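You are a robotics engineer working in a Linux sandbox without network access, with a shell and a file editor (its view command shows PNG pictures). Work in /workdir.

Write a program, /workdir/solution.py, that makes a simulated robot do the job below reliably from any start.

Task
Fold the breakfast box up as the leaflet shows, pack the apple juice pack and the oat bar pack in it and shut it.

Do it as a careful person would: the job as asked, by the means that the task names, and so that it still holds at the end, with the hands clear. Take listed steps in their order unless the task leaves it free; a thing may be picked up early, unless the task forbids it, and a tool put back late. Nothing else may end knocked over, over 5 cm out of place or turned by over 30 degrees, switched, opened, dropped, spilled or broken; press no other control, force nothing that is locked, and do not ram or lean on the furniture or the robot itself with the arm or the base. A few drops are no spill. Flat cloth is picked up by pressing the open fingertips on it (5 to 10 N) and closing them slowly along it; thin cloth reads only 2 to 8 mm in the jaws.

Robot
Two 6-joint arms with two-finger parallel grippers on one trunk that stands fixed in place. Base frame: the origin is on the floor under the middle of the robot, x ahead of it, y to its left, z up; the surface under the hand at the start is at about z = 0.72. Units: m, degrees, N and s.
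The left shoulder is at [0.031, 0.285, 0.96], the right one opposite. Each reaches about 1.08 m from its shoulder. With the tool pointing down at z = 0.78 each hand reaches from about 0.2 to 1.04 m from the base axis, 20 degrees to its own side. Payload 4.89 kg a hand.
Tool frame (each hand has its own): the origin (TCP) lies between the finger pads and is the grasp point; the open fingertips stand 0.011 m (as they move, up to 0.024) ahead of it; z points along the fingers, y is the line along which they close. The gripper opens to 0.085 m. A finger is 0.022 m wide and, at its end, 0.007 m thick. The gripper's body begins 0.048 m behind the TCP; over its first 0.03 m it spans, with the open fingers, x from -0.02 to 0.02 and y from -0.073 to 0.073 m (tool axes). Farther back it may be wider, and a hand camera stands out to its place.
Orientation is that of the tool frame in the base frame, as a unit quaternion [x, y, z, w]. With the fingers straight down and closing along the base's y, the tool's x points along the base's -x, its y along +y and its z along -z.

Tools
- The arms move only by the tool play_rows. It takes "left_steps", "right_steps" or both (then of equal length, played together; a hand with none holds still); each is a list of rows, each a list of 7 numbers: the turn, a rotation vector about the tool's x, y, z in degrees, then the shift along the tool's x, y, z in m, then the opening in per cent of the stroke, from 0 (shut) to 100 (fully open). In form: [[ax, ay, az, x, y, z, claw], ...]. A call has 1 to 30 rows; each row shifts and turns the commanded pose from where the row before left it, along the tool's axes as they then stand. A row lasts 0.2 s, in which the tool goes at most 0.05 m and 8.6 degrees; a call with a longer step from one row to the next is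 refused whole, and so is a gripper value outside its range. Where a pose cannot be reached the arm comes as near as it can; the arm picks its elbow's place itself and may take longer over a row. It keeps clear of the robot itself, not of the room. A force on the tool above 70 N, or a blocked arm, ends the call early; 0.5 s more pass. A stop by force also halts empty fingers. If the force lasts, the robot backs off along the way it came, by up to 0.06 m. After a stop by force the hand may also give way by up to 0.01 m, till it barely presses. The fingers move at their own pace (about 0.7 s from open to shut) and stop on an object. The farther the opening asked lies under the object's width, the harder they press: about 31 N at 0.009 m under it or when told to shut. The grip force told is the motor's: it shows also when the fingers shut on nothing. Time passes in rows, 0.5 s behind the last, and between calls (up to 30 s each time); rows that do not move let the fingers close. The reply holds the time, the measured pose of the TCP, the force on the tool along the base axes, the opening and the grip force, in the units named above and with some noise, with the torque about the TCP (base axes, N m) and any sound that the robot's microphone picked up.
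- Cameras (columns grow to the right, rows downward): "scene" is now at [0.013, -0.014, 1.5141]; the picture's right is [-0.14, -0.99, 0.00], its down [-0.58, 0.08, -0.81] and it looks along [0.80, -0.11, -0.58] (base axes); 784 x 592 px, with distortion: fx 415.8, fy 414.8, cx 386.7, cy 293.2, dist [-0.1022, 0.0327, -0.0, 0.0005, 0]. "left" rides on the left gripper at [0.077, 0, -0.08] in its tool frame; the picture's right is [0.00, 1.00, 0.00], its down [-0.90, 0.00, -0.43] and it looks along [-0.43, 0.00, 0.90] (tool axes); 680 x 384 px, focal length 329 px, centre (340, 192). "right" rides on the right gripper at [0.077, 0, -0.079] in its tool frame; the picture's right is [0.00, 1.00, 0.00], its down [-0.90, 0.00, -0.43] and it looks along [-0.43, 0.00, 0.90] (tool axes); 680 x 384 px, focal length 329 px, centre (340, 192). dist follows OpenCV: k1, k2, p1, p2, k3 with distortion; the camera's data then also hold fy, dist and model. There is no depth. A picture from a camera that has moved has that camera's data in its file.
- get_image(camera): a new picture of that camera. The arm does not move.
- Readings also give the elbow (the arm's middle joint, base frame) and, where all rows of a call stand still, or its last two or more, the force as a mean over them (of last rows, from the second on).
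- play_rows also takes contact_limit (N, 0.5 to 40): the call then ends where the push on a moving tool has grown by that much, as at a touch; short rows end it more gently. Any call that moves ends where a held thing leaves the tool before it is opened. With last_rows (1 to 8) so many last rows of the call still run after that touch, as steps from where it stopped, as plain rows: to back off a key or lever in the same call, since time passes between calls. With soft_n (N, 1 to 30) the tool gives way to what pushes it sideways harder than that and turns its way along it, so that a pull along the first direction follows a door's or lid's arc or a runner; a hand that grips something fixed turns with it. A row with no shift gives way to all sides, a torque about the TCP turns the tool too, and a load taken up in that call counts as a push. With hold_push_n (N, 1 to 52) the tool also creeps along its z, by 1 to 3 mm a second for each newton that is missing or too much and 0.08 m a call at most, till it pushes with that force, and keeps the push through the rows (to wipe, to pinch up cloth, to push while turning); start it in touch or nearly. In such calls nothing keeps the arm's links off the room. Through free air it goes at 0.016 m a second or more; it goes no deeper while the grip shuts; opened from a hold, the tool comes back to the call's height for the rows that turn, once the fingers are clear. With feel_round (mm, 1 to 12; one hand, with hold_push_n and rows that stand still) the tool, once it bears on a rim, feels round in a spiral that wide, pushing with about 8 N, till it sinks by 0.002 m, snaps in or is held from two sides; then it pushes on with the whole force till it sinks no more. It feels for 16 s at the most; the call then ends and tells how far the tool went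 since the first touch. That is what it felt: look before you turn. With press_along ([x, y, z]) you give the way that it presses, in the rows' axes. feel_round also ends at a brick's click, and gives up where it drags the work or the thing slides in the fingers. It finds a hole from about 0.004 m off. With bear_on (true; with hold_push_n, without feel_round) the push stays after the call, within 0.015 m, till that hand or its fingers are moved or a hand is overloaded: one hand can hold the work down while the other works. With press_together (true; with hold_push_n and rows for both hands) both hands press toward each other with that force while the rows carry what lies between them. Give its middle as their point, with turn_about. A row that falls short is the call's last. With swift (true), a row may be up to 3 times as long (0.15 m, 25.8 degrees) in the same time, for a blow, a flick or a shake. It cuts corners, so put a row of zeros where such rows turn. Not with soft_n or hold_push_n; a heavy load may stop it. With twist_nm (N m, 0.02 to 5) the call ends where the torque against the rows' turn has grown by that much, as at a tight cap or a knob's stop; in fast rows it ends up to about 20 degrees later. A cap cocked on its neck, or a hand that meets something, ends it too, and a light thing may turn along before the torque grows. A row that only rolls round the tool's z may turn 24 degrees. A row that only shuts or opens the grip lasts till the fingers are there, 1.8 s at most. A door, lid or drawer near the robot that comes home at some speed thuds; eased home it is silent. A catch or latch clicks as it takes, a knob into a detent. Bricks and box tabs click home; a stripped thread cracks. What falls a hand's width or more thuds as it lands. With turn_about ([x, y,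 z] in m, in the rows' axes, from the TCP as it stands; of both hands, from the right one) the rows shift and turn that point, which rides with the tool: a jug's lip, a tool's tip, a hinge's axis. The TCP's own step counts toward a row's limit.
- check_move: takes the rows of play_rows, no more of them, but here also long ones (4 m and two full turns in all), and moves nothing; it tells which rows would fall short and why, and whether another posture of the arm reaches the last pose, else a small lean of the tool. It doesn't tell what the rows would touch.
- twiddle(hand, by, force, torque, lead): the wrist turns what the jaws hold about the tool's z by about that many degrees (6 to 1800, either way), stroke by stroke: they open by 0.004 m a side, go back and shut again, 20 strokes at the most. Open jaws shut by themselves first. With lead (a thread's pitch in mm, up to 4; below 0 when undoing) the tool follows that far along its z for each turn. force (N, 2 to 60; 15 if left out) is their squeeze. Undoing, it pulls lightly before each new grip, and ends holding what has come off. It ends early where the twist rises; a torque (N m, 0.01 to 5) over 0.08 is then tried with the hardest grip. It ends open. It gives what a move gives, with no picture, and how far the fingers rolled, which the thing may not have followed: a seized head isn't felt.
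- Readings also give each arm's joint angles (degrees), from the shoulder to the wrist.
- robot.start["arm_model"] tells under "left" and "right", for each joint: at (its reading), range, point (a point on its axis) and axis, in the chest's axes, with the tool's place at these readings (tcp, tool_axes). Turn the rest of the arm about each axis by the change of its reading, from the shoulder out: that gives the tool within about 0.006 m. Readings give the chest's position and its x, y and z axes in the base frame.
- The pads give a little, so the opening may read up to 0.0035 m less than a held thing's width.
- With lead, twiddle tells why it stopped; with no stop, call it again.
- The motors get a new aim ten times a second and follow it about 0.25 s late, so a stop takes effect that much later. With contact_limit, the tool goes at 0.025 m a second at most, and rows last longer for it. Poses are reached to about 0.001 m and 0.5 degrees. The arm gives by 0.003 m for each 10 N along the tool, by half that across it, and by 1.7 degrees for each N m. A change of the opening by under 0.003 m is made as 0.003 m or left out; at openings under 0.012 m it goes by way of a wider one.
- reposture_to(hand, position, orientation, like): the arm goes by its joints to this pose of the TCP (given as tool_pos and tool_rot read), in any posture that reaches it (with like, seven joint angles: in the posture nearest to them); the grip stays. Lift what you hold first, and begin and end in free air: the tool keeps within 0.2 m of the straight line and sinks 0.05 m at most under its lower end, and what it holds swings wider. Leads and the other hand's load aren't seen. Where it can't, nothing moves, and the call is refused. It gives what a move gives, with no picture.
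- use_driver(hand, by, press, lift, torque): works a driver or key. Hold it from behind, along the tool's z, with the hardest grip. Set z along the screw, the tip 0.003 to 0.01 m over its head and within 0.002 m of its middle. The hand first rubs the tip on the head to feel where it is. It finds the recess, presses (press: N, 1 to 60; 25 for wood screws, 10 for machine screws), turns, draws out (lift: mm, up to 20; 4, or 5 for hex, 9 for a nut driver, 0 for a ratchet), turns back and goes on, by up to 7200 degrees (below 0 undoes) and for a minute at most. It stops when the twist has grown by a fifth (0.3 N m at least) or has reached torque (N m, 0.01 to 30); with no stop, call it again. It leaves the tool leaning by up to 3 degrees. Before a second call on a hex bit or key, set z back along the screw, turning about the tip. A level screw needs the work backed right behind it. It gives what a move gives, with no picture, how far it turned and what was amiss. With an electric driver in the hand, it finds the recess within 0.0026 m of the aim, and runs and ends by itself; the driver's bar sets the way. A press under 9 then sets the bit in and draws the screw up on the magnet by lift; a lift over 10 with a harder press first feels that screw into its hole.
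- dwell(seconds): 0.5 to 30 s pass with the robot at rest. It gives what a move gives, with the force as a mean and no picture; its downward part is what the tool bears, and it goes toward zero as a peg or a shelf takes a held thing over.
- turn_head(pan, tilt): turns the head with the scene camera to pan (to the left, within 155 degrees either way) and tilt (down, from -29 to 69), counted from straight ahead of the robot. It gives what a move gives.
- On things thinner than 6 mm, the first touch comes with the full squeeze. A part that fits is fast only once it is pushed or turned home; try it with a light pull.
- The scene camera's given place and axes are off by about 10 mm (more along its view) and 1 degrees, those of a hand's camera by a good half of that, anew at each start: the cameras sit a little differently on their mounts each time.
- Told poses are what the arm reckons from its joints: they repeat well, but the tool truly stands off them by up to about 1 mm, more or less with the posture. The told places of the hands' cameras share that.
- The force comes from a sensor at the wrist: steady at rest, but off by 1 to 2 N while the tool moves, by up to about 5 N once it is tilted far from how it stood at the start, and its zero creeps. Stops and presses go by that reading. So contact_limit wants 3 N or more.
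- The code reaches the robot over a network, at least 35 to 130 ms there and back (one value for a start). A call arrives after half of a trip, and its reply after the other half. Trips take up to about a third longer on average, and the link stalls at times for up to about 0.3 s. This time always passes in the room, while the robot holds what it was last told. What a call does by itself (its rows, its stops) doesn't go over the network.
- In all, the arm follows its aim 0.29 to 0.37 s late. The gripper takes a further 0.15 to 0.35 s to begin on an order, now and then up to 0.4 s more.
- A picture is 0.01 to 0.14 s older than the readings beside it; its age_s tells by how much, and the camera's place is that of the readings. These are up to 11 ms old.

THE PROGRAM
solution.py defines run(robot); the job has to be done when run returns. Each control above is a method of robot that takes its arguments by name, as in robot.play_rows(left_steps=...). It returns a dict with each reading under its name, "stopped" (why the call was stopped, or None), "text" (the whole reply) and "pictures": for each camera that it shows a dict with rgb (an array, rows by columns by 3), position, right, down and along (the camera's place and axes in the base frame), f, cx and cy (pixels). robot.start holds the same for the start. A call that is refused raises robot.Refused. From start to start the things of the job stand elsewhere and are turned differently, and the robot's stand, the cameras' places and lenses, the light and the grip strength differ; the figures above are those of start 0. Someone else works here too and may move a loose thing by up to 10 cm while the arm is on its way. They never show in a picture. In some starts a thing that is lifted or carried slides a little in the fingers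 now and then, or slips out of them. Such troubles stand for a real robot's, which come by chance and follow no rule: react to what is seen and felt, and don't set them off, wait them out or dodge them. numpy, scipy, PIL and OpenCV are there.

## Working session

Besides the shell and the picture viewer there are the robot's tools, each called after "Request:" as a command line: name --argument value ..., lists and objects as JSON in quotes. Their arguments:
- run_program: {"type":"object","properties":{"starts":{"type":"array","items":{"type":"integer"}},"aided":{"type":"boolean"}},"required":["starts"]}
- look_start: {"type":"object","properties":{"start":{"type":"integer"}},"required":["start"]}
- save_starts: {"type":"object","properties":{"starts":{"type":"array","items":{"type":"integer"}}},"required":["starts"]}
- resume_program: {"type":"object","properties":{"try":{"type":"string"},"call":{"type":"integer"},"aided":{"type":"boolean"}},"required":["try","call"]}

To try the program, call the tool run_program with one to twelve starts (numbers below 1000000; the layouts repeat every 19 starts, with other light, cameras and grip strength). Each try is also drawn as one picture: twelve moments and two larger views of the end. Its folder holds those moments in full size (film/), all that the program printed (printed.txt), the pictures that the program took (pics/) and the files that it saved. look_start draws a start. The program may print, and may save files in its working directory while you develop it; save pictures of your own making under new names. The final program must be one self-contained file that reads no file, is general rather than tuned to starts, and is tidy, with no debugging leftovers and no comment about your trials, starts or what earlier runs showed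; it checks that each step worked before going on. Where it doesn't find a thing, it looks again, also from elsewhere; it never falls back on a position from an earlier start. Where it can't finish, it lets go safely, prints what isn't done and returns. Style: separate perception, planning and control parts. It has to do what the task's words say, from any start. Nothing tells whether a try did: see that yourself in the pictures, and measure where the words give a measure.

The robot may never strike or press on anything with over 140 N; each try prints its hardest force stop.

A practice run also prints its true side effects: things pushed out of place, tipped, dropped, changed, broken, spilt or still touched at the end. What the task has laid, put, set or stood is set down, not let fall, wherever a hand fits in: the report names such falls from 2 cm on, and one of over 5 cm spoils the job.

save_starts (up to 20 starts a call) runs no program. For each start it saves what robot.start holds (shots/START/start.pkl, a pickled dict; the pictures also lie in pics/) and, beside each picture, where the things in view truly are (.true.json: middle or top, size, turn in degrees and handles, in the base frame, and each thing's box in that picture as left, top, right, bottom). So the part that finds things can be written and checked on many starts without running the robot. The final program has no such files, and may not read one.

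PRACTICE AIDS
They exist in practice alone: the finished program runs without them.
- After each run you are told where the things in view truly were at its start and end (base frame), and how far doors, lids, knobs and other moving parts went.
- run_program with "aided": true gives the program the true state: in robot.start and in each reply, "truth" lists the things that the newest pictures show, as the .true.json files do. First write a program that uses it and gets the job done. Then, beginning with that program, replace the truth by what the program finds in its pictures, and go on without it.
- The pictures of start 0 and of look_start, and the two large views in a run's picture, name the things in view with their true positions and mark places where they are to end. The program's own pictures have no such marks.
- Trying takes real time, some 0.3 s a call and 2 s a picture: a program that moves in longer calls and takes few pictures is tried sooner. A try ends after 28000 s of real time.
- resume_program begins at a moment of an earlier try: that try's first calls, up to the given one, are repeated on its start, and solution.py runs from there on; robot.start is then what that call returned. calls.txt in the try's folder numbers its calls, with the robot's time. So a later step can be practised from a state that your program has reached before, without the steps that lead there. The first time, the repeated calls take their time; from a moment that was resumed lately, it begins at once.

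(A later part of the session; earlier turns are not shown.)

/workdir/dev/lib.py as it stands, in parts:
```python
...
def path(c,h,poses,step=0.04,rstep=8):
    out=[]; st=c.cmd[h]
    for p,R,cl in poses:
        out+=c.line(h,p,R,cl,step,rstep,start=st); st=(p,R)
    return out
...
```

```bash
cd /workdir; cat dev/oracle.py dev/logging_tail.py dev/dry.py dev/mont.py; cat tmp/top.py; ls runs | tail -20; ls runs/052_start16 runs/052_start16/pics | head -120
```

```text
# ---------------- DEV ONLY: truth-based eyes and logging
import json, sys
def _name(n): return n.replace('breakfast box ','').replace('lid wing','wing').replace('tuck flap','flap')
LOOKS=[]
def true_box(T,prior):
    b=T.get('breakfast box')
    if b is None: return prior
    ang=dict(prior.angles) if prior else {}
    ang.update({k:t['now'] for k,t in T.items() if k in NET and 'now' in t})
    fr=Frame(*b['centre'][:2],b['yaw'])
    F=panel_frames(ang); L=[np.zeros(3)]; W=[vec(*b['centre'])]
    for k,t in T.items():
        if k in NET and 'pivot' in t and NET[k].parent and ('wall' in k):
            R,s=F[NET[k].parent]; L.append(R@NET[k].pivot+s); W.append(vec(*t['pivot']))
    L=np.array(L)[:,:2]; W=np.array(W)[:,:2]
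    if len(L)>3:
        l=L-L.mean(0); w=W-W.mean(0); yaw=np.degrees(np.arctan2((l[:,0]*w[:,1]-l[:,1]*w[:,0]).sum(),(l*w).sum()))
        if abs(wrap(yaw-b['yaw']))<1.0:
            o=W.mean(0)-rz(yaw)[:2,:2]@L.mean(0); fr=Frame(*o,yaw)
    return Box(fr,ang)
def short(box): return f'{box.frame.x:.4f} {box.frame.y:.4f} {box.frame.yaw:.1f} '+' '.join(''.join(w[0] for w in k.split())+f'={v:.0f}' for k,v in sorted(box.angles.items()) if abs(v)>0.5)
class OracleEyes:
    def __init__(s,robot):
        s.robot=robot; robot.turn_head(pan=0,tilt=55); s.known={}; s.T={}
        for t in s.things(robot.start): s.known[_name(t['name'])]=t
    def things(s,r): return r['truth'] if isinstance(r['truth'],list) else r['truth']['things']
    def snap(s,cams,kind,**kw):
        T={}; rec=dict(kind=kind,cams=list(cams),caller=[sys._getframe(i).f_code.co_name for i in (2,3,4)],**kw)
        for c in cams:
            r=s.robot.get_image(camera=c); T.update({_name(t['name']):t for t in s.things(r)})
        s.known.update(T); s.T=T; rec['truth']=T; r=LAST[0] if LAST else s.robot.start; rec['t']=r['t']
        rec['hands']={h:[r[h+'_tool_pos'],r[h+'_tool_rot'],r[h+'_width']] for h in HANDS}
        LOOKS.append(rec); json.dump(LOOKS,open('looks.json','w')); return T
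    def find_blank(s): return true_box(s.snap(['scene'],'blank'),None)
    def locate(s,box,calibrate=False):
        T=s.snap(['scene','left','right'],'locate',calibrate=calibrate,prior=[box.frame.x,box.frame.y,box.frame.yaw,box.angles])
        b=true_box(T,box); print(f"{LOOKS[-1]['t']:.0f}",LOOKS[-1]['caller'][1],short(b),file=LOG,flush=True); return b
    def find_edge(s):
        s.snap(['scene'],'edge'); K=s.known
        return Frame(K['green hopper']['centre'][0]-0.19 if 'green hopper' in K else K['hopper lid']['centre'][0]-0.085,0,-90)
    def clutter(s,points):
        n=0
        for k,t in s.known.items():
            if k not in NET and 'breakfast' not in k and 'size' in t and 'centre' in t and 'pack' not in k:
                q=Frame(*t['centre'][:2],t['yaw']).to_local(points); n+=((abs(q[:,0])<t['size'][0]/2)&(abs(q[:,1])<t['size'][1]/2)).sum()
        return n
    def find_pack(s,pack,hand=None):
        T=s.snap([hand or 'scene'],'pack',pack=pack.name); t=T.get(pack.name)
        return t and Frame(*t['centre'][:2],t['yaw'])
Eyes=OracleEyes

LAST=[]
LOG=open('log.txt','w')
_play0=Arms._play
def _play1(self,paths,options):
    try: return _play0(self,paths,options)
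    finally:
        r=self.reading; LAST[:]=[r]; f=sys._getframe(1); names=[]
        while f and len(names)<2:
            if f.f_code.co_name not in ('move_both','move','go','go_both','rise','set_opening','press'): names.append(f'{f.f_code.co_name}:{f.f_lineno}')
            f=f.f_back
        print(f"   {r['t']:.1f}",'<'.join(names),*(f"{h[0]} n={len(p)} e={((vec(*r[h+'_tool_pos'])-p[-1].position)*1000).round(1)} F={r[h+'_wrist_force']} w={r[h+'_width']*1000:.1f} g={r[h+'_gripper_force']}" for h,p in paths.items()),r.get('heard') or '',(r['stopped'] or '')[:150],*[l[:300] for l in r['text'].split('\n') if 'short' in l],file=LOG,flush=True)
Arms._play=_play1
import sys,json,glob,pickle; sys.path.insert(0,'/workdir/dev')
import model as M, numpy as np
src=''.join(open(f'/workdir/src/{n}.py').read() for n in ('1_geometry','3_planning','4_control','5_job'))
exec(compile(src,'sol','exec'))
class Fake:
    class Refused(Exception): pass
    def __init__(s,n):
        s.start=pickle.load(open(f'/workdir/shots/{n}/start.pkl','rb')); s.r={k:v for k,v in s.start.items() if k!='pictures'}
        s.T={}
        for f in glob.glob(f'/workdir/shots/{n}/pics/*.true.json'): s.T.update({t['name']:t for t in json.load(open(f))['things']})
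        s.q={h:s.start[h+'_joint angles'] for h in HANDS}; s.t=0; s.bad={}; s.lim={h:[np.array(s.q[h])]*2 for h in HANDS}; s.trace=[]
    def pose(s,h): return vec(*s.r[h+'_tool_pos']),Rotation.from_quat(s.r[h+'_tool_rot']).as_matrix(),s.r[h+'_width']/.00085
    def where(s):
        f=sys._getframe(2)
        while f.f_code.co_name in ('_play','move_both','move','go','go_both','rise','set_opening','press','reach','let_go','<listcomp>'): f=f.f_back
        return f'{f.f_code.co_name}:{f.f_lineno}'
    def play_rows(s,**k):
        s.r=dict(s.r); w=s.where(); n=len(k.get('left_steps') or k['right_steps']); assert n<=30
        for i in range(n):
            for h in HANDS:
                if h+'_steps' in k:
                    row=k[h+'_steps'][i]; p,R,_=s.pose(h); assert np.linalg.norm(row[:3])<8.6 and np.linalg.norm(row[3:6])<.05
                    p=p+R@row[3:6]; R=R@Rotation.from_rotvec(row[:3],degrees=True).as_matrix()
                    s.r[h+'_tool_pos']=p; s.r[h+'_tool_rot']=Rotation.from_matrix(R).as_quat(); s.r[h+'_width']=row[6]*.00085
                    s.r[h+'_wrist_force']=[0,0,k.get('hold_push_n',0)]; s.r[h+'_gripper_force']=4
                    if FULL and (i%2==0 or i==n-1):
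                        s.q[h],e=M.ik(h,p,R,s.q[h]); s.lim[h]=[np.minimum(s.lim[h][0],s.q[h]),np.maximum(s.lim[h][1],s.q[h])]
                        if e>1e-3: s.bad[(w,h)]=(round(e,4),s.q[h].round())
            s.trace.append((w,s.pose('left'),s.pose('right'),JOB.box))
        s.t+=n*.2+.7; s.r.update(stopped=None,text='',heard='click'); return s.r
    def dwell(s,seconds): s.t+=seconds; return s.r
class Eyes:
    def __init__(s,r): s.r=r; s.T=r.T
    def find_blank(s): t=s.T['breakfast box']; return Box(Frame(*t['centre'][:2],t['yaw']))
    def locate(s,box,calibrate=False): return box
    def find_edge(s):
        K=s.T; return Frame(K['green hopper']['centre'][0]-0.19 if 'green hopper' in K else K['hopper lid']['centre'][0]-0.085 if 'hopper lid' in K else EDGE[N],0,-90)
    def clutter(s,p): return 0
    def find_pack(s,pack,hand=None): t=s.T[pack.name]; return Frame(*t['centre'][:2],t['yaw'])
EDGE={12:.45,18:.40}
_sd=Job.set_down
def sd(s,grip,frame,point,*a):
    _sd(s,grip,frame,point,*a)
    if point[2]==0: print('   aside',grip.pack.name,s.eyes.T[grip.pack.name]['centre'],'->',round(frame.x,3),round(frame.y,3)); s.eyes.T[grip.pack.name].update(centre=[frame.x,frame.y])
Job.set_down=sd
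_i=Job.__init__
def init(s,r):
    global JOB; JOB=s; _i(s,r)
Job.__init__=init
FULL=len(sys.argv)>2
for N in eval(sys.argv[1]):
    r=Fake(N); print('layout',N); run(r); print('   t',round(r.t))
    for k,v in r.bad.items(): print('   reach',k,v)
    if FULL and sys.argv[2]=='2':
        print(r.lim); hh={}
        for w,L,R,b in r.trace[::2]:
            if np.linalg.norm(L[0]-R[0])<0.3: hh[w]=min(hh.get(w,999),M.hh(L,R))
        print({k:v for k,v in hh.items() if v<25})
import sys,glob,os
from PIL import Image, ImageDraw
run=sys.argv[1]
run=sorted(glob.glob(f'/workdir/runs/{run}*'))[-1]
fs=sorted(f for f in glob.glob(run+'/pics/*.png') if not os.path.basename(f).startswith('000'))
sel=sys.argv[2] if len(sys.argv)>2 else ':'
fs=eval(f'fs[{sel}]') if ':' in sel else [fs[int(i)] for i in sel.split(',')]
cols=int(sys.argv[3]) if len(sys.argv)>3 else 2
crop=eval(sys.argv[4]) if len(sys.argv)>4 else (242,200,542,370)
ims=[]
for f in fs:
    im=Image.open(f).convert('RGB')
    if 'scene' in f: im=im.crop(crop).resize((680,384),Image.LANCZOS)
    else: im=im.rotate(180)
    ImageDraw.Draw(im).text((4,4),os.path.basename(f),fill=(255,255,0))
    ims.append(im)
rows=(len(ims)+cols-1)//cols
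W=Image.new('RGB',(680*cols,384*rows))
for i,im in enumerate(ims): W.paste(im,((i%cols)*680,(i//cols)*384))
W.save('/workdir/tmp/a.png'); print([os.path.basename(f) for f in fs])
import pickle, numpy as np, cv2
def proj(p, P):
    d=P-p['position']
    x=d@p['right']; y=d@p['down']; z=d@p['along']
    x=x/z;y=y/z
    if 'dist' in p and p['dist'] is not None:
        k1,k2,p1,p2,k3=p['dist']; r2=x*x+y*y
        s=1+k1*r2+k2*r2*r2+k3*r2**3
        x,y=x*s+2*p1*x*y+p2*(r2+2*x*x), y*s+p1*(r2+2*y*y)+2*p2*x*y
    return p['cx']+p['f']*x, p['cy']+p.get('fy',p['f'])*y
def top(p,x0=0.35,x1=1.2,y0=-0.6,y1=0.7,res=0.0025,z=0.723):
    xs=np.arange(x1,x0,-res); ys=np.arange(y1,y0,-res)
    X,Y=np.meshgrid(xs,ys,indexing='ij')
    u,v=proj(p,np.stack([X,Y,np.full_like(X,z)],-1))
    return cv2.remap(p['rgb'],u.astype('f4'),v.astype('f4'),cv2.INTER_CUBIC)
if __name__=='__main__':
    ims=[]
    for s in range(19):
        d=pickle.load(open(f'shots/{s}/start.pkl','rb'))
        t=top(d['pictures']['scene']).copy()
        cv2.putText(t,str(s),(5,25),0,0.9,(255,255,0),2)
        ims.append(t)
    ims.append(np.zeros_like(ims[0]))
    W=np.vstack([np.hstack(ims[i*4:i*4+4]) for i in range(5)])
    cv2.imwrite('tmp/tops.png',W[...,::-1])
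042_start17
043_start17
044_start17
045_start17
046_start17
047_start17
048_start17
049_start17
050_start1
050_start16
050_start18
050_start4
051_start1
051_start16
051_start18
052_start16
052_start18
053_start16
053_start17
053_start18
runs/052_start16:
calls.txt
film
film.png
log.txt
looks.json
pics
printed.txt
solution.py

runs/052_start16/pics:
000_left.json
000_left.png
000_right.json
000_right.png
000_scene.json
000_scene.png
006_scene.json
006_scene.png
008_scene.json
008_scene.png
009_left.json
009_left.png
010_right.json
010_right.png
012_scene.json
012_scene.png
013_left.json
013_left.png
014_right.json
014_right.png
016_scene.json
016_scene.png
017_left.json
017_left.png
018_right.json
018_right.png
023_scene.json
023_scene.png
024_scene.json
024_scene.png
025_scene.json
025_scene.png
026_scene.json
026_scene.png
028_left.json
028_left.png
046_scene.json
046_scene.png
047_left.json
047_left.png
048_right.json
048_right.png
054_scene.json
054_scene.png
055_left.json
055_left.png
056_right.json
056_right.png
058_scene.json
058_scene.png
059_left.json
059_left.png
060_right.json
060_right.png
065_scene.json
065_scene.png
066_left.json
066_left.png
067_right.json
067_right.png
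069_scene.json
069_scene.png
070_left.json
070_left.png
071_right.json
071_right.png
084_scene.json
084_scene.png
085_left.json
085_left.png
086_right.json
086_right.png
093_scene.json
093_scene.png
094_left.json
094_left.png
095_right.json
095_right.png
108_scene.json
108_scene.png
109_left.json
109_left.png
110_right.json
110_right.png
117_scene.json
117_scene.png
118_left.json
118_left.png
119_right.json
119_right.png
128_scene.json
128_scene.png
129_left.json
129_left.png
130_right.json
130_right.png
137_scene.json
137_scene.png
138_left.json
138_left.png
139_right.json
139_right.png
143_scene.json
143_scene.png
144_left.json
144_left.png
145_right.json
145_right.png
155_scene.json
```

```bash
cd /workdir; cat dev/model.py; ls shots/0 shots/0/pics; cat shots/0/pics/000_scene.true.json | head -c 5000; cat start0/pics/000_scene.json
```

```text
import numpy as np, pickle, cv2
from scipy.spatial.transform import Rotation as Rot
from lib import *
S17=pickle.load(open('/workdir/shots/17/start.pkl','rb'))
AM=S17['arm_model']; CH=A(0,0,0.96)
def fk(h,q):
    m=AM[h]; R=np.eye(3); t=np.zeros(3); pts=[]; axs=[]
    for i in range(7):
        p=A(*m['point'][i]); a=A(*m['axis'][i])
        pts.append(R@p+t+CH); axs.append(R@a)
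        if i==2: continue
        Q=Rot.from_rotvec(a/np.linalg.norm(a)*np.radians(q[i]-m['at'][i])).as_matrix()
        t=t+R@(p-Q@p); R=R@Q
    return R@A(*m['tcp'])+t+CH, R@np.array(m['tool_axes']).T, np.array(pts), np.array(axs)
def ik(h,p,R,q):
    q=np.array(q,float); rng=np.array(AM[h]['range'])
    for it in range(60):
        P,Q,pts,axs=fk(h,q)
        e=np.r_[p-P,0.3*Rot.from_matrix(R@Q.T).as_rotvec()]
        if np.linalg.norm(e)<1e-4: break
        J=np.vstack([np.cross(axs,P-pts).T,0.3*axs.T])
        d=J.T@np.linalg.solve(J@J.T+1e-4*np.eye(6),e)
        d*=min(1,0.2/np.abs(d).max())
        q=np.clip(q+np.degrees(d),rng[:,0],rng[:,1])
    return q,np.linalg.norm(e)
def mir(P): return [(-x,y) for x,y in P][::-1]
EAR=[(90,62),(140,62),(144,65.5),(144,109.5),(119,123.3),(90,125.3)]
WING=[(82,130),(92,131.5),(102,135),(112,142),(122,152),(133,167),(142.5,181),(142.5,214),(82,235)]
rect=lambda a,b,c,d:[(a,c),(b,c),(b,d),(a,d)]
PAN={'floor':(None,None,None,rect(-93.2,93.2,-59,59)),
 'fw':('floor',(0,-59),(-1,0),rect(-90,90,-127.3,-59)),
 'bw':('floor',(0,59),(1,0),rect(-90,90,59,128)),
 'l':('bw',(0,128),(1,0),rect(-82,82,128,242.5)),
 'tf':('l',(0,242.5),(1,0),[(-78,242.5),(78,242.5),(78,290),(66,304),(-66,304),(-78,290)])}
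for s,n in ((1,'r'),(-1,'l')):
    m=(lambda P:P) if s>0 else mir
    PAN[n+'fe']=('fw',(89.9*s,0),(0,-s),m([(x,-y) for x,y in EAR]))
    PAN[n+'be']=('bw',(89.9*s,0),(0,-s),m(EAR))
    PAN[n+'ow']=('floor',(93.2*s,0),(0,-s),m(rect(93.2,162.3,-60.2,60.2)))
    PAN[n+'wt']=(n+'ow',(162.3*s,0),(0,-s),m(rect(162.3,169.1,-57,57)))
    PAN[n+'iw']=(n+'wt',(169.1*s,0),(0,-s),m([(169.1,-56.5),(234,-53),(234,53),(169.1,56.5)]))
    PAN[n+'lw']=('l',(82*s,0),(0,-s),m(WING))
def frames(ang):
    F={}
    for k,(par,piv,ax,_) in PAN.items():
        if par is None: F[k]=(np.eye(3),A(0,0,0.0015)); continue
        R,t=F[par]; Q=Rot.from_rotvec(A(*ax,0)*np.radians(ang.get(k,0))).as_matrix(); p=A(*piv,0)/1000
        F[k]=(R@Q,t+R@(p-Q@p))
    return F
def cbox(x,y,z,d=3):
    g=[np.linspace(a,b,max(2,int(abs(b-a)/d)+1)) for a,b in (x,y,z)]
    P=np.stack(np.meshgrid(*g,indexing='ij'),-1); m=np.ones(P.shape[:3],bool); m[1:-1,1:-1,1:-1]=False
    return P[m]
def tip(claw): w=claw/100; return 0.0237-0.013*w**2.5
def cyl(c,a,r,l0,l1,d=10):
    a=A(*a); u=np.cross(a,[0.3,0.5,0.8]); u/=np.linalg.norm(u); v=np.cross(a,u)
    th=np.linspace(0,2*np.pi,int(6.3*r/d)); L=np.linspace(l0,l1,int(abs(l1-l0)/d)+2)
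    return (A(*c)+L[:,None,None]*a+r*(np.cos(th)[:,None]*u+np.sin(th)[:,None]*v)).reshape(-1,3)
def gripper(claw):
    w=85*claw/100/2; T=tip(claw)*1000; out=62+11*claw/100; P={}
    for s,n in ((1,'+'),(-1,'-')):
        P['pad'+n]=cbox((-11,11),(s*w,s*(w+6.5)),(T-37.5,T),2)
        P['fing'+n]=cbox((-9,9),(s*(w+6.5),s*(w+13)),(T-45,T-6.5))
        L=[]
        for t in np.linspace(0,1,12):
            z=(T-43)*(1-t)-65*t; y=(w+15)*(1-t)+out*t; yi=(w+1)*(1-t)+10*t
            xx=13.5 if z>-35 else 17.5 if z>-60 else 20
            L.append(cbox((-xx,xx),(s*yi,s*y),(z,z-0.1),5))
        P['link'+n]=np.vstack(L)
    P['palm']=np.vstack([cbox((-20,20),(-out,out),(-85,-65),6),cbox((-20,20),(-35,35),(-103,-50),6),cyl((0,0,0),(0,0,1),37.5,-200,-103)])
    P['cam']=np.vstack([cbox((65,98),(-16,16),(-117,-85),6),cbox((37,65),(-12,12),(-125,-110),6),cbox((-55,-35),(-18,18),(-122,-85),6)])
    P['wrist']=cyl((0,0,0),(0,0,1),42,-300,-200)
    return {k:v/1000 for k,v in P.items()}
def pdist(P,poly):
    a=np.array(poly,float)/1000; b=np.roll(a,-1,0); d=b-a; q=P[:,None,:2]-a
    t=np.clip((q*d).sum(-1)/(d*d).sum(-1),0,1); D=np.linalg.norm(q-t[...,None]*d,axis=-1).min(1)
    cr=d[:,0]*q[...,1]-d[:,1]*q[...,0]; ins=(cr>=0).all(1)|(cr<=0).all(1)
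    return np.hypot(np.where(ins,0,D),np.maximum(abs(P[:,2])-0.0015,0))
def clear(ang,p,R,claw,lim=8,edge=-0.038):
    F=frames(ang); out=[]
    for g,P in gripper(claw).items():
        W=P@R.T+p
        for k,(Q,t) in F.items():
            d=pdist((W-t)@Q,PAN[k][3]).min()*1000
            if d<lim: out.append((round(d),g,k))
        d=np.hypot(np.maximum(W[:,2],0),np.maximum(edge-W[:,1],0)).min()*1000
        if d<lim: out.append((round(d),g,'table'))
    return ' '.join(f'{g}/{k}:{d}' for d,g,k in sorted(out))
def draw(ang,hands,views=((0,0),(90,0),(0,90),(35,30)),sc=900,size=400,c=(0.03,0.04,0.09)):
    F=frames(ang); ims=[]
    for az,el in views:
        V=rx(el)@rz(-az); im=np.full((size,size,3),255,np.uint8); items=[]
        pr=lambda P:((np.atleast_2d(P)-c)@V.T)
        px=lambda P:np.c_[size/2+P[:,0]*sc,size/2-P[:,2]*sc].astype(np.int32)
        cv2.polylines(im,[px(pr(np.array([(-.3,-.038,0),(.3,-.038,0),(.3,.35,0),(-.3,.35,0)])))],True,(150,150,150))
        for k,(Q,t) in F.items():
            P=pr(np.c_[np.array(PAN[k][3])/1000,np.zeros(len(PAN[k][3]))]@Q.T+t); o=im.copy()
            cv2.fillPoly(o,[px(P)],(120,180,220)); im=cv2.addWeighted(im,.7,o,.3,0); cv2.polylines(im,[px(P)],True,(0,60,120))
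        for (p,R,claw),col in zip(hands,((200,0,0),(0,0,200))):
            for u,v in px(pr(np.vstack(list(gripper(claw).values()))@R.T+p)):
                if 0<=u<size and 0<=v<size: im[v,u]=col
        ims.append(im)
    return np.hstack(ims)
def at(pt,R,claw=0,tool=None):
    return A(*pt)-R@A(*(tool if tool is not None else (0,0,tip(claw)))),R,claw
def reach(h,poses,B,q=None):
    q=AM[h]['at'] if q is None else q; p0,R0,_,_=fk(h,q); res=[]
    for p,R,_ in poses:
        p=B.o+B.R@p; R=B.R@R; w=Rot.from_matrix(R0.T@R).as_rotvec(); n=int(np.linalg.norm(w)/0.2+np.linalg.norm(p-p0)/0.08)+1; worst=0
        for t in np.arange(1,n+1)/n:
            q,e=ik(h,p0+(p-p0)*t,R0@Rot.from_rotvec(w*t).as_matrix(),q); worst=max(worst,e)
        p0,R0=p,R; res.append((q.copy(),worst))
    return res
if __name__=='__main__':
    print(AM['left']['point'],AM['left']['range'])
    s=pickle.load(open('/workdir/shots/13/start.pkl','rb'))
    for h in ('left','right'):
        p,R,pts,ax=fk(h,s[h+'_joint angles']); print(p,s[h+'_tool_pos'],R.round(2).tolist(),pts[3],s[h+'_elbow'])
    q,e=ik('right',A(0.885,-0.0036,0.8236),rz(-90)@ori([0,0,-1],[0,-1,0]),AM['right']['at']); print(q,e)
from scipy.spatial import cKDTree
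def hh(a,b):
    X=np.vstack(list(gripper(a[2]).values()))@a[1].T+a[0]; Y=np.vstack(list(gripper(b[2]).values()))@b[1].T+b[0]
    return round(cKDTree(X).query(Y)[0].min()*1000)
def review(items,B=Box((0.487,0),-90),pic=True,**kw):
    ims=[]
    for ang,L,R in items:
        print(ang,'\n   L',clear(ang,*L,lim=6),'\n   R',clear(ang,*R,lim=6),'| hh',hh(L,R))
        if pic: ims.append(draw(ang,[L,R],**kw))
    for k,h in ((1,'left'),(2,'right')):
        for x in (0.487,0.60):
            r=reach(h,[i[k] for i in items],Box((x,0),-90))
            print(h,x,' '.join(('!' if e>1e-3 else '')+str(q[[0,1,3,4,5,6]].round().astype(int).tolist()).replace(' ','') for q,e in r))
    if pic: cv2.imwrite('/workdir/tmp/a.png',np.vstack(ims))
shots/0:
pics
start.pkl

shots/0/pics:
000_left.json
000_left.png
000_left.true.json
000_right.json
000_right.png
000_right.true.json
000_scene.json
000_scene.png
000_scene.true.json
{"time_s": 0.0, "things": [{"name": "breakfast box", "centre": [0.676, -0.177, 0.721], "size": [0.186, 0.118, 0.003], "yaw": -78.0, "tilt": 0, "foot_top_z": [0.72, 0.723], "box": [376, 369, 467, 427]}, {"name": "apple juice pack", "centre": [0.702, 0.247, 0.736], "size": [0.088, 0.047, 0.032], "yaw": -157.0, "tilt": 0, "foot_top_z": [0.72, 0.752], "box": [224, 383, 256, 425]}, {"name": "breakfast box inside", "top": [0.68, -0.176, 0.723], "size": [0.142, 0.091], "yaw": -78.0}, {"name": "oat bar pack", "centre": [0.939, -0.37, 0.729], "size": [0.104, 0.038, 0.018], "yaw": -48.0, "tilt": 0, "foot_top_z": [0.72, 0.738], "box": [451, 305, 481, 330]}, {"name": "breakfast box right front ear", "centre": [0.609, -0.309, 0.721], "handles": [[0.617, -0.328, 0.721]], "moves": "turns", "axis": [-0.98, -0.2, 0.0], "pivot": [0.601, -0.284, 0.721], "now": -0.0, "shut_open": [90.0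, 0.0], "box": [466, 398, 497, 426]}, {"name": "breakfast box left inner wall", "centre": [0.635, 0.022, 0.721], "handles": [[0.63, 0.048, 0.721]], "moves": "turns", "axis": [0.98, 0.2, 0.0], "pivot": [0.642, -0.011, 0.721], "now": 0.0, "shut_open": [90.0, 0.0], "box": [318, 398, 360, 444]}, {"name": "green hopper", "centre": [0.69, 0.365, 0.767], "size": [0.056, 0.056, 0.095], "yaw": -83.0, "tilt": 0, "foot_top_z": [0.72, 0.815], "box": [162, 377, 203, 427]}, {"name": "breakfast box right outer wall", "centre": [0.701, -0.302, 0.721], "moves": "turns", "axis": [-0.98, -0.2, 0.0], "pivot": [0.694, -0.268, 0.721], "now": -0.0, "shut_open": [90.0, 0.0], "box": [445, 362, 493, 404]}, {"name": "breakfast box right wall top", "centre": [0.709, -0.339, 0.721], "moves": "turns", "axis": [-0.98, -0.2, 0.0], "pivot": [0.708, -0.336, 0.721], "now": 0.0, "shut_open": [90.0, 0.0], "box": [469, 363, 494, 395]}, {"name": "breakfast box front wall", "centre": [0.584, -0.195, 0.721], "moves": "turns", "axis": [-0.2, 0.98, 0.0], "pivot": [0.618, -0.188, 0.721], "now": 0.0, "shut_open": [90.0, 0.0], "box": [394, 404, 481, 452]}, {"name": "breakfast box left wall top", "centre": [0.643, -0.014, 0.721], "moves": "turns", "axis": [0.98, 0.2, 0.0], "pivot": [0.643, -0.018, 0.721], "now": 0.0, "shut_open": [90.0, 0.0], "box": [346, 397, 362, 436]}, {"name": "breakfast box right inner wall", "centre": [0.716, -0.376, 0.721], "handles": [[0.722, -0.401, 0.721]], "moves": "turns", "axis": [-0.98, -0.2, 0.0], "pivot": [0.71, -0.342, 0.721], "now": 0.0, "shut_open": [90.0, 0.0], "box": [471, 356, 517, 394]}, {"name": "breakfast box left outer wall", "centre": [0.65, -0.051, 0.721], "moves": "turns", "axis": [0.98, 0.2, 0.0], "pivot": [0.657, -0.085, 0.721], "now": -0.0, "shut_open": [90.0, 0.0], "box":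 [348, 388, 392, 437]}, {"name": "hopper lid", "centre": [0.585, 0.35, 0.733], "size": [0.056, 0.056, 0.026], "yaw": -80.0, "tilt": 0, "foot_top_z": [0.72, 0.745], "box": [171, 438, 200, 469]}, {"name": "breakfast box left back ear", "centre": [0.743, -0.044, 0.721], "handles": [[0.735, -0.025, 0.721]], "moves": "turns", "axis": [0.98, 0.2, 0.0], "pivot": [0.75, -0.07, 0.721], "now": 0.0, "shut_open": [90.0, 0.0], "box": [350, 369, 376, 393]}, {"name": "breakfast box left lid wing", "centre": [0.836, -0.034, 0.721], "handles": [[0.842, -0.006, 0.721]], "moves": "turns", "axis": [0.98, 0.2, 0.0], "pivot": [0.839, -0.06, 0.721], "now": 0.0, "shut_open": [90.0, 0.0], "box": [340, 341, 371, 368]}]}{"position": [0.013, -0.014, 1.5141], "right": [-0.14, -0.9902, 0.0], "down": [-0.5769, 0.0816, -0.8127], "along": [0.8047, -0.1138, -0.5826], "f": 415.8, "cx": 386.7, "cy": 293.2, "fy": 414.8, "dist": [-0.1022, 0.0327, -0.0, 0.0005, 0], "model": "radial", "age_s": 0.053}
```

View /workdir/start0/pics/000_scene.png

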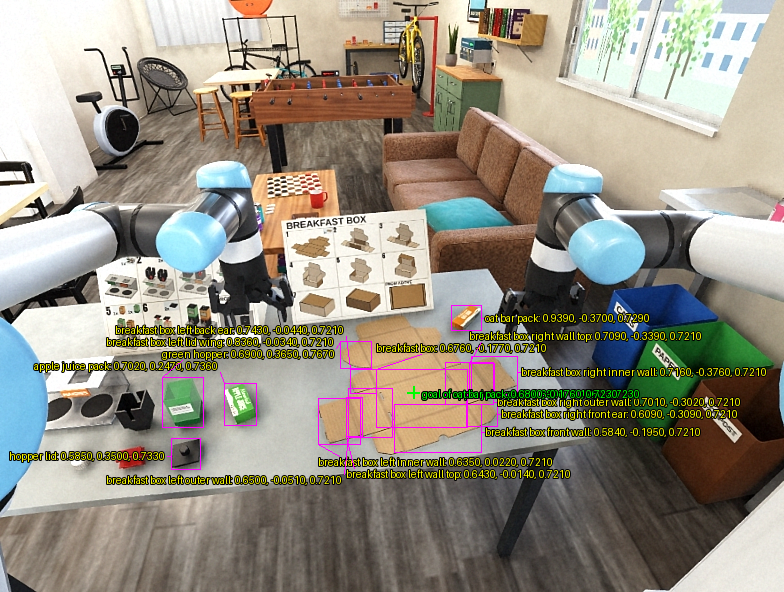

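```bash
cd /workdir; python3 - <<'E'
import json,glob
for r in sorted(glob.glob('runs/05[1-3]*')):
    try: L=json.load(open(r+'/looks.json'))
    except Exception as e: print(r,'none'); continue
    print(r,len(L),len(glob.glob(r+'/pics/*.png')))
L=json.load(open('runs/052_start16/looks.json'))
for i,l in enumerate(L): print(i,l['kind'],l['cams'],l['caller'][:2],round(l['t']))
E
python3 dev/mont.py 052_start16 0,1,2,3,5,6,8,9 2 "(142,130,642,412)"
```

```text
runs/051_start1 19 52
runs/051_start16 19 44
runs/051_start18 15 40
runs/052_start16 39 96
runs/052_start18 14 37
runs/053_start16 13 16
runs/053_start17 13 16
runs/053_start18 none
0 blank ['scene'] ['survey', 'run'] 6
1 locate ['scene', 'left', 'right'] ['survey', 'run'] 8
2 locate ['scene', 'left', 'right'] ['survey', 'run'] 11
3 locate ['scene', 'left', 'right'] ['survey', 'run'] 15
4 edge ['scene'] ['survey', 'run'] 20
5 pack ['scene'] ['find_pack', 'make_room'] 20
6 pack ['scene'] ['find_pack', 'make_room'] 20
7 pack ['scene'] ['find_pack', 'pick_up'] 20
8 pack ['left'] ['pick_up', 'put_aside'] 25
9 locate ['scene', 'left', 'right'] ['look', 'drag_blank'] 49
10 locate ['scene', 'left', 'right'] ['look', 'slide'] 58
11 locate ['scene', 'left', 'right'] ['look', 'drag_blank'] 60
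12 locate ['scene', 'left', 'right'] ['look', 'slide'] 65
13 locate ['scene', 'left', 'right'] ['look', 'get_under_lid'] 69
14 locate ['scene', 'left', 'right'] ['look', 'get_under_lid'] 88
15 locate ['scene', 'left', 'right'] ['look', 'fold_back_wall'] 98
16 locate ['scene', 'left', 'right'] ['look', 'fold_back_wall'] 123
17 locate ['scene', 'left', 'right'] ['look', 'fold_front_wall'] 131
18 locate ['scene', 'left', 'right'] ['look', 'fold_front_wall'] 151
19 locate ['scene', 'left', 'right'] ['look', 'slide'] 159
20 locate ['scene', 'left', 'right'] ['look', 'fold_ears'] 164
21 locate ['scene', 'left', 'right'] ['look', 'fold_ear_pair'] 192
22 locate ['scene', 'left', 'right'] ['look', 'reach'] 199
23 locate ['scene', 'left', 'right'] ['look', 'change_holder'] 205
24 locate ['scene', 'left', 'right'] ['look', 'fold_ear_pair'] 233
25 locate ['scene', 'left', 'right'] ['look', 'fold_side_wall'] 261
26 locate ['scene', 'left', 'right'] ['look', 'fold_side_wall'] 296
27 locate ['scene', 'left', 'right'] ['look', 'reach'] 304
28 locate ['scene', 'left', 'right'] ['look', 'slide'] 311
29 locate ['scene', 'left', 'right'] ['look', 'change_holder'] 319
30 locate ['scene', 'left', 'right'] ['look', 'fold_side_wall'] 338
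31 locate ['scene', 'left', 'right'] ['look', 'fold_side_wall'] 372
32 locate ['scene', 'left', 'right'] ['look', 'slide'] 383
33 pack ['scene'] ['find_pack', 'pick_up'] 391
34 pack ['right'] ['pick_up', 'put_in_box'] 395
35 pack ['right'] ['pick_up', 'put_in_box'] 405
36 pack ['right'] ['pick_up', 'put_in_box'] 413
37 pack ['right'] ['pick_up', 'put_in_box'] 421
38 pack ['right'] ['pick_up', 'put_in_box'] 430
['006_scene.png', '008_scene.png', '009_left.png', '010_right.png', '013_left.png', '014_right.png', '017_left.png', '018_right.png']
```

View /workdir/tmp/a.png

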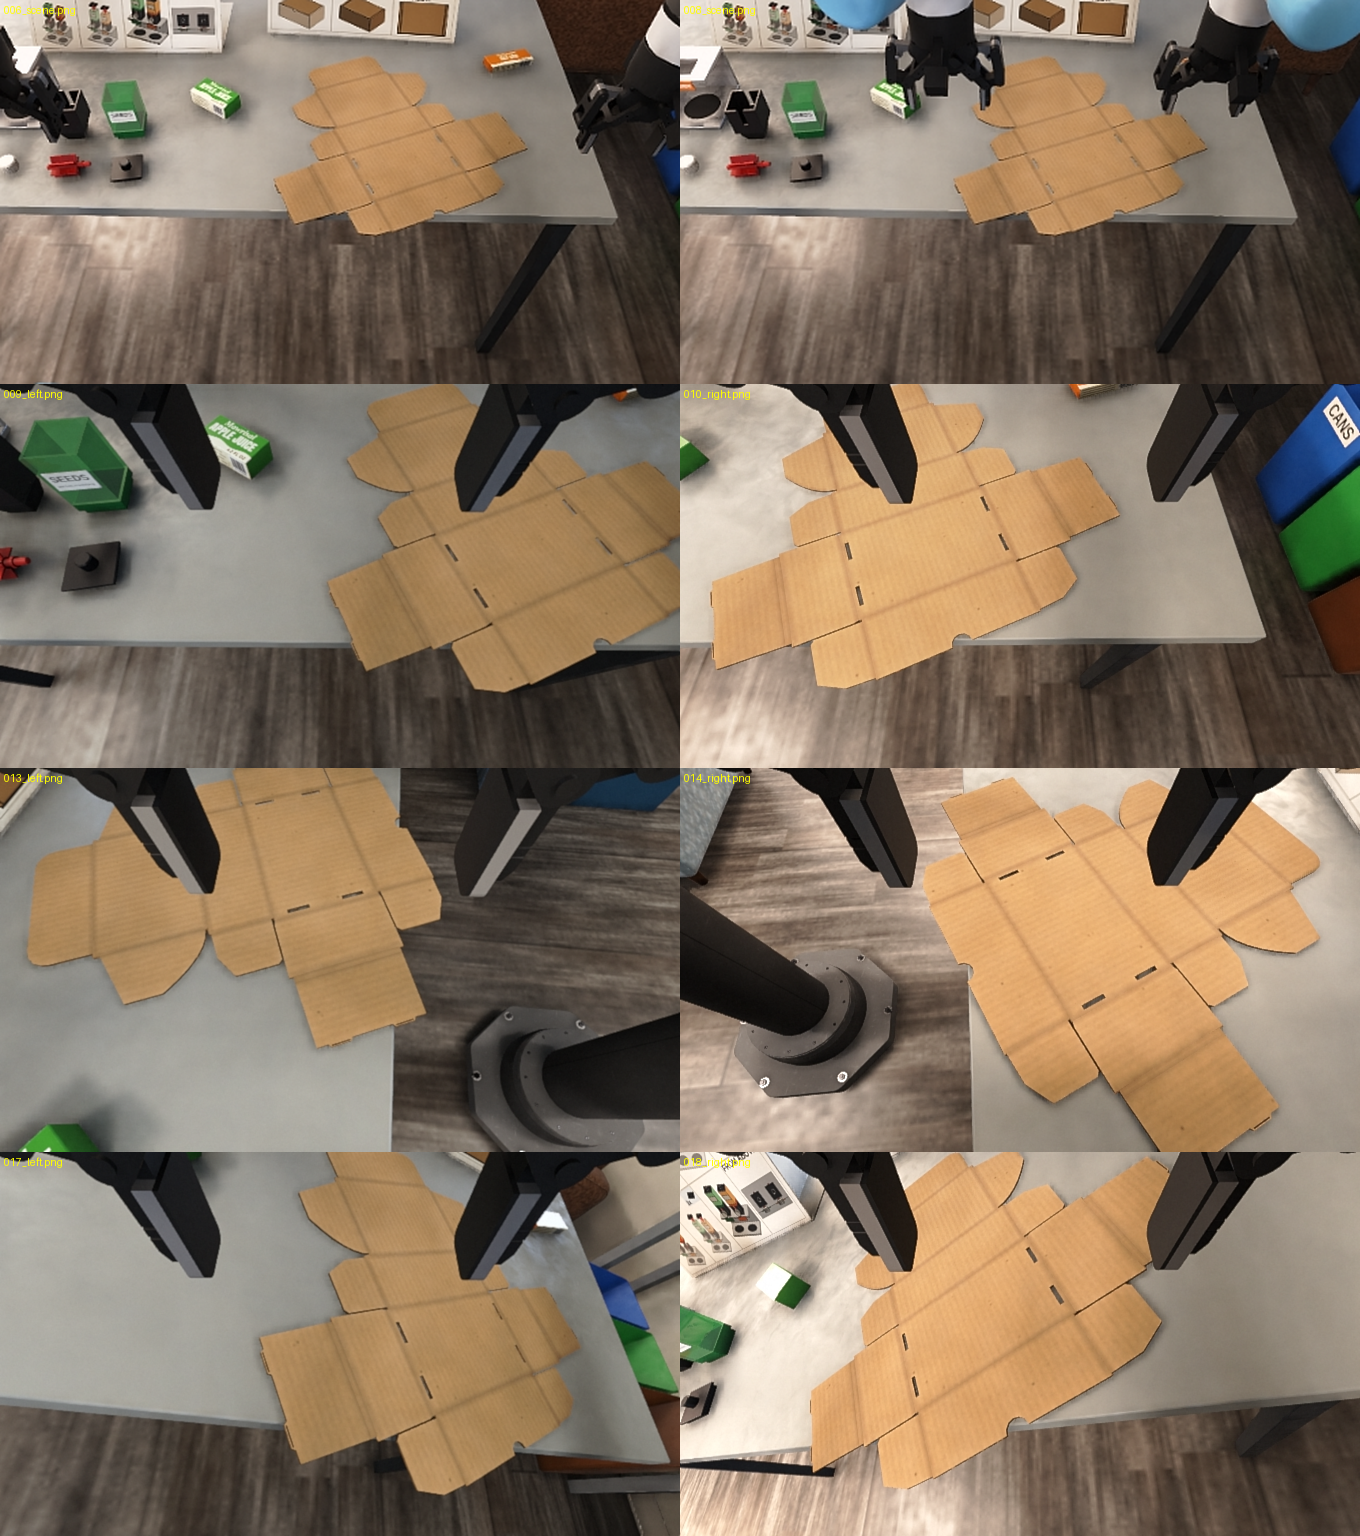

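```bash
cd /workdir; cat > dev/looks.py <<'E'
import json,glob,os,numpy as np,cv2
def load(run):
    r=sorted(glob.glob(f'/workdir/runs/{run}*'))[-1]
    L=json.load(open(r+'/looks.json'))
    fs=sorted(f for f in glob.glob(r+'/pics/*.png') if not os.path.basename(f).startswith('000'))
    k=0
    for l in L:
        l['files']={}
        for c in l['cams']:
            assert c in os.path.basename(fs[k]),(c,fs[k]); l['files'][c]=fs[k]; k+=1
    return L
def picture(f):
    p=json.load(open(f[:-4]+'.json')); p['rgb']=cv2.imread(f)[...,::-1].copy(); return p
def sheet(rows,name='/workdir/tmp/a.png'):
    cv2.imwrite(name,np.vstack([np.hstack(r) for r in rows])[...,::-1])
def thumb(rgb,cam,label='',size=(520,294),crop=(212,180,572,383)):
    im=rgb[crop[1]:crop[3],crop[0]:crop[2]] if cam=='scene' else rgb[::-1,::-1]
    im=cv2.resize(np.ascontiguousarray(im),size,interpolation=cv2.INTER_AREA if cam!='scene' else cv2.INTER_CUBIC)
    cv2.putText(im,label,(4,16),0,0.5,(255,255,0),1); return im
if __name__=='__main__':
    import sys
    L=load(sys.argv[1])
    sheet([[thumb(picture(L[i]['files'][c])['rgb'],c,f"{i} {c} {L[i]['caller'][1]}") for c in ('left','scene','right')] for i in eval(sys.argv[2])])
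E
python3 dev/looks.py 052_start16 "[10,13,14,15,16,18]"
```

```text
(no output)
```

View /workdir/tmp/a.png

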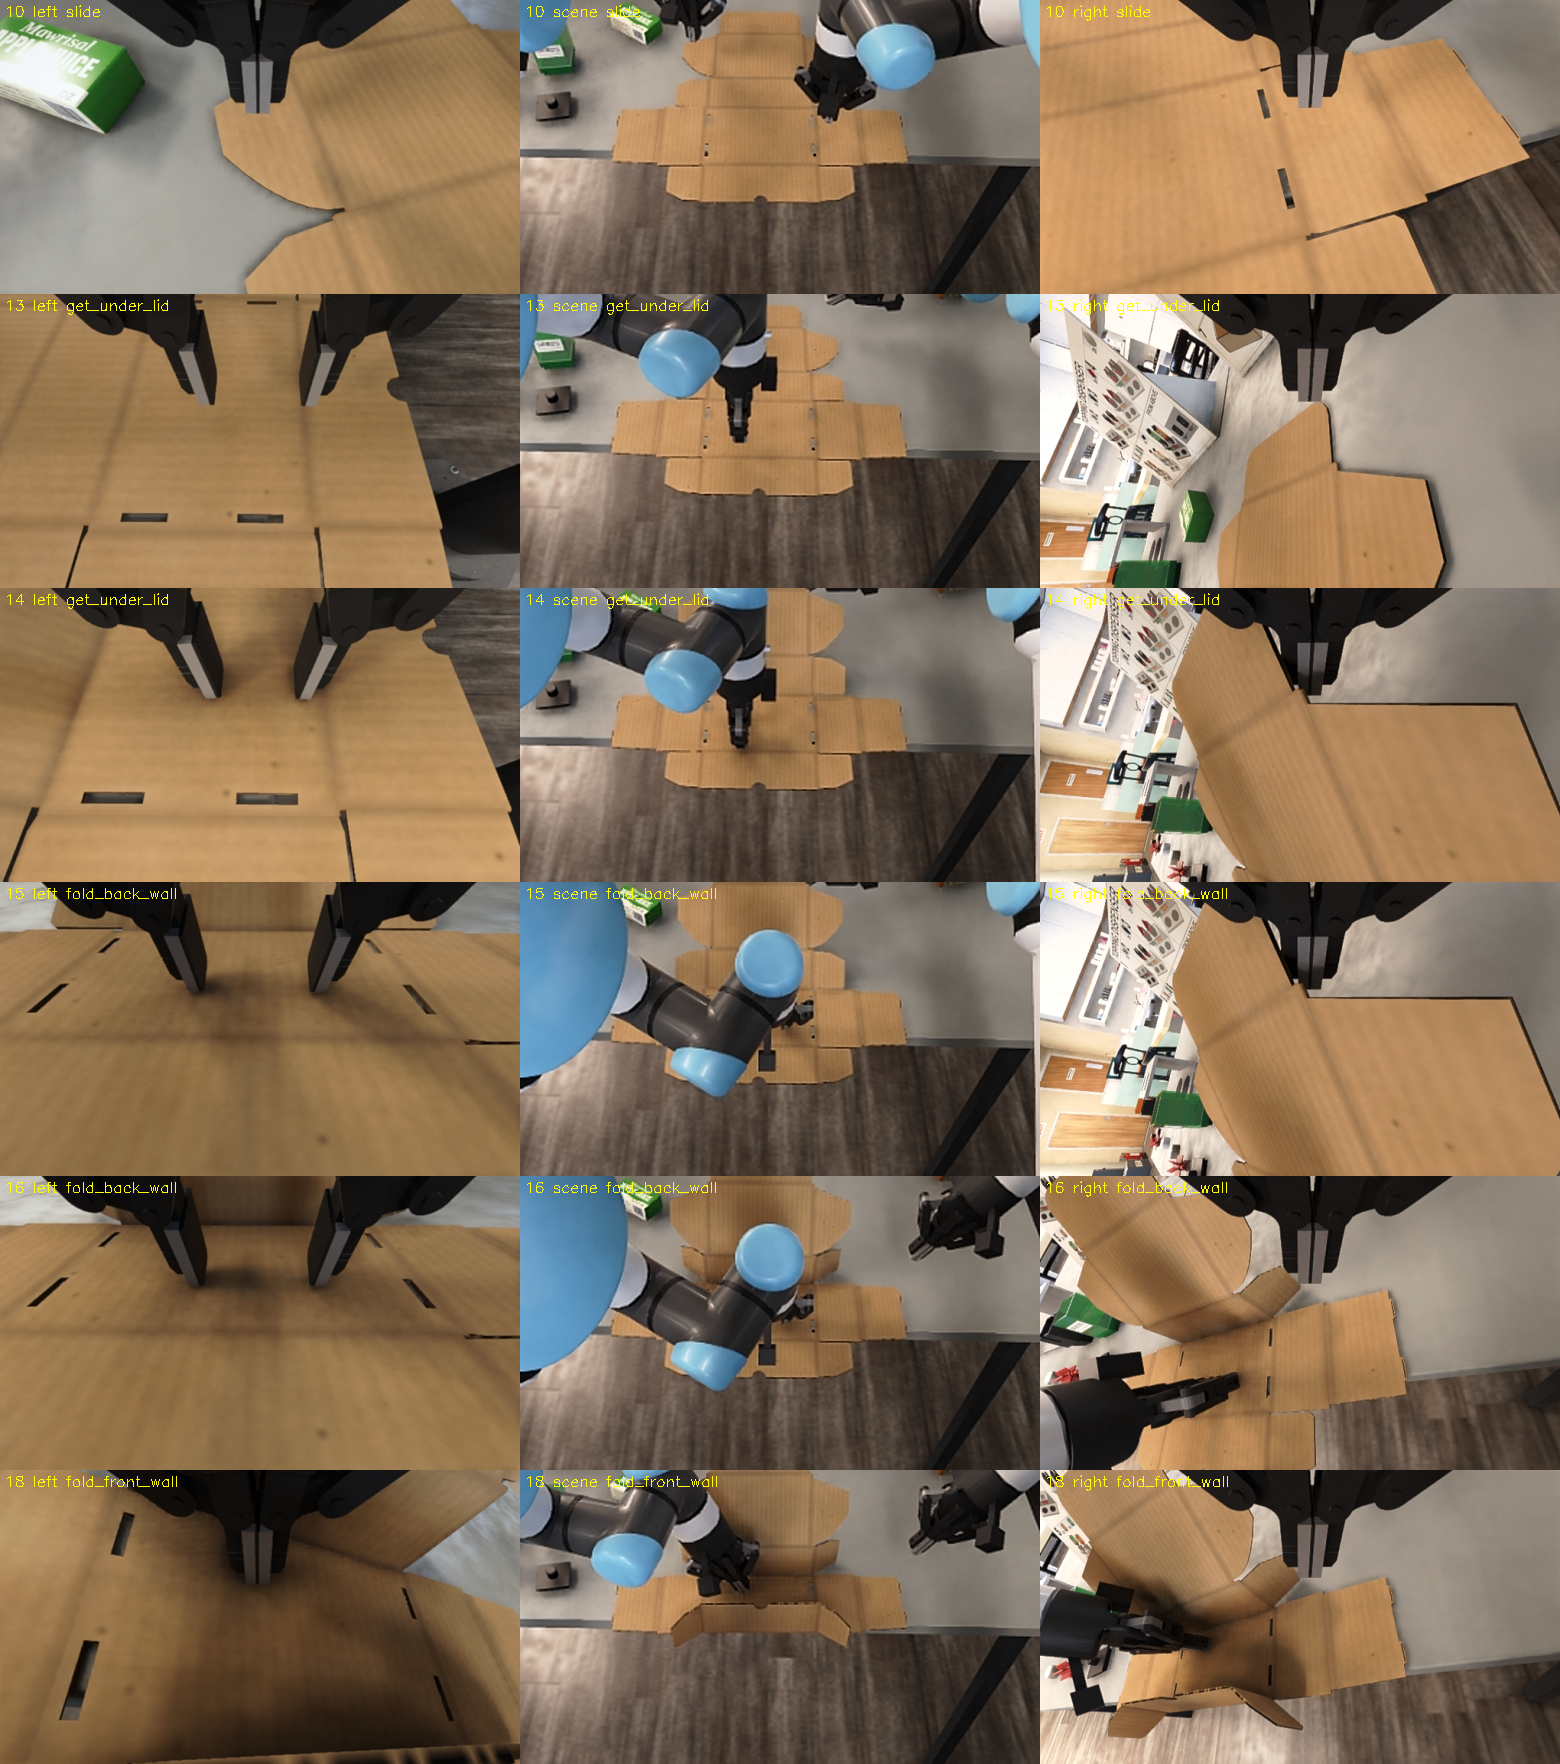

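```bash
cd /workdir; python3 dev/looks.py 052_start16 "[21,24,25,26,30,32]"
```

```text
(no output)
```

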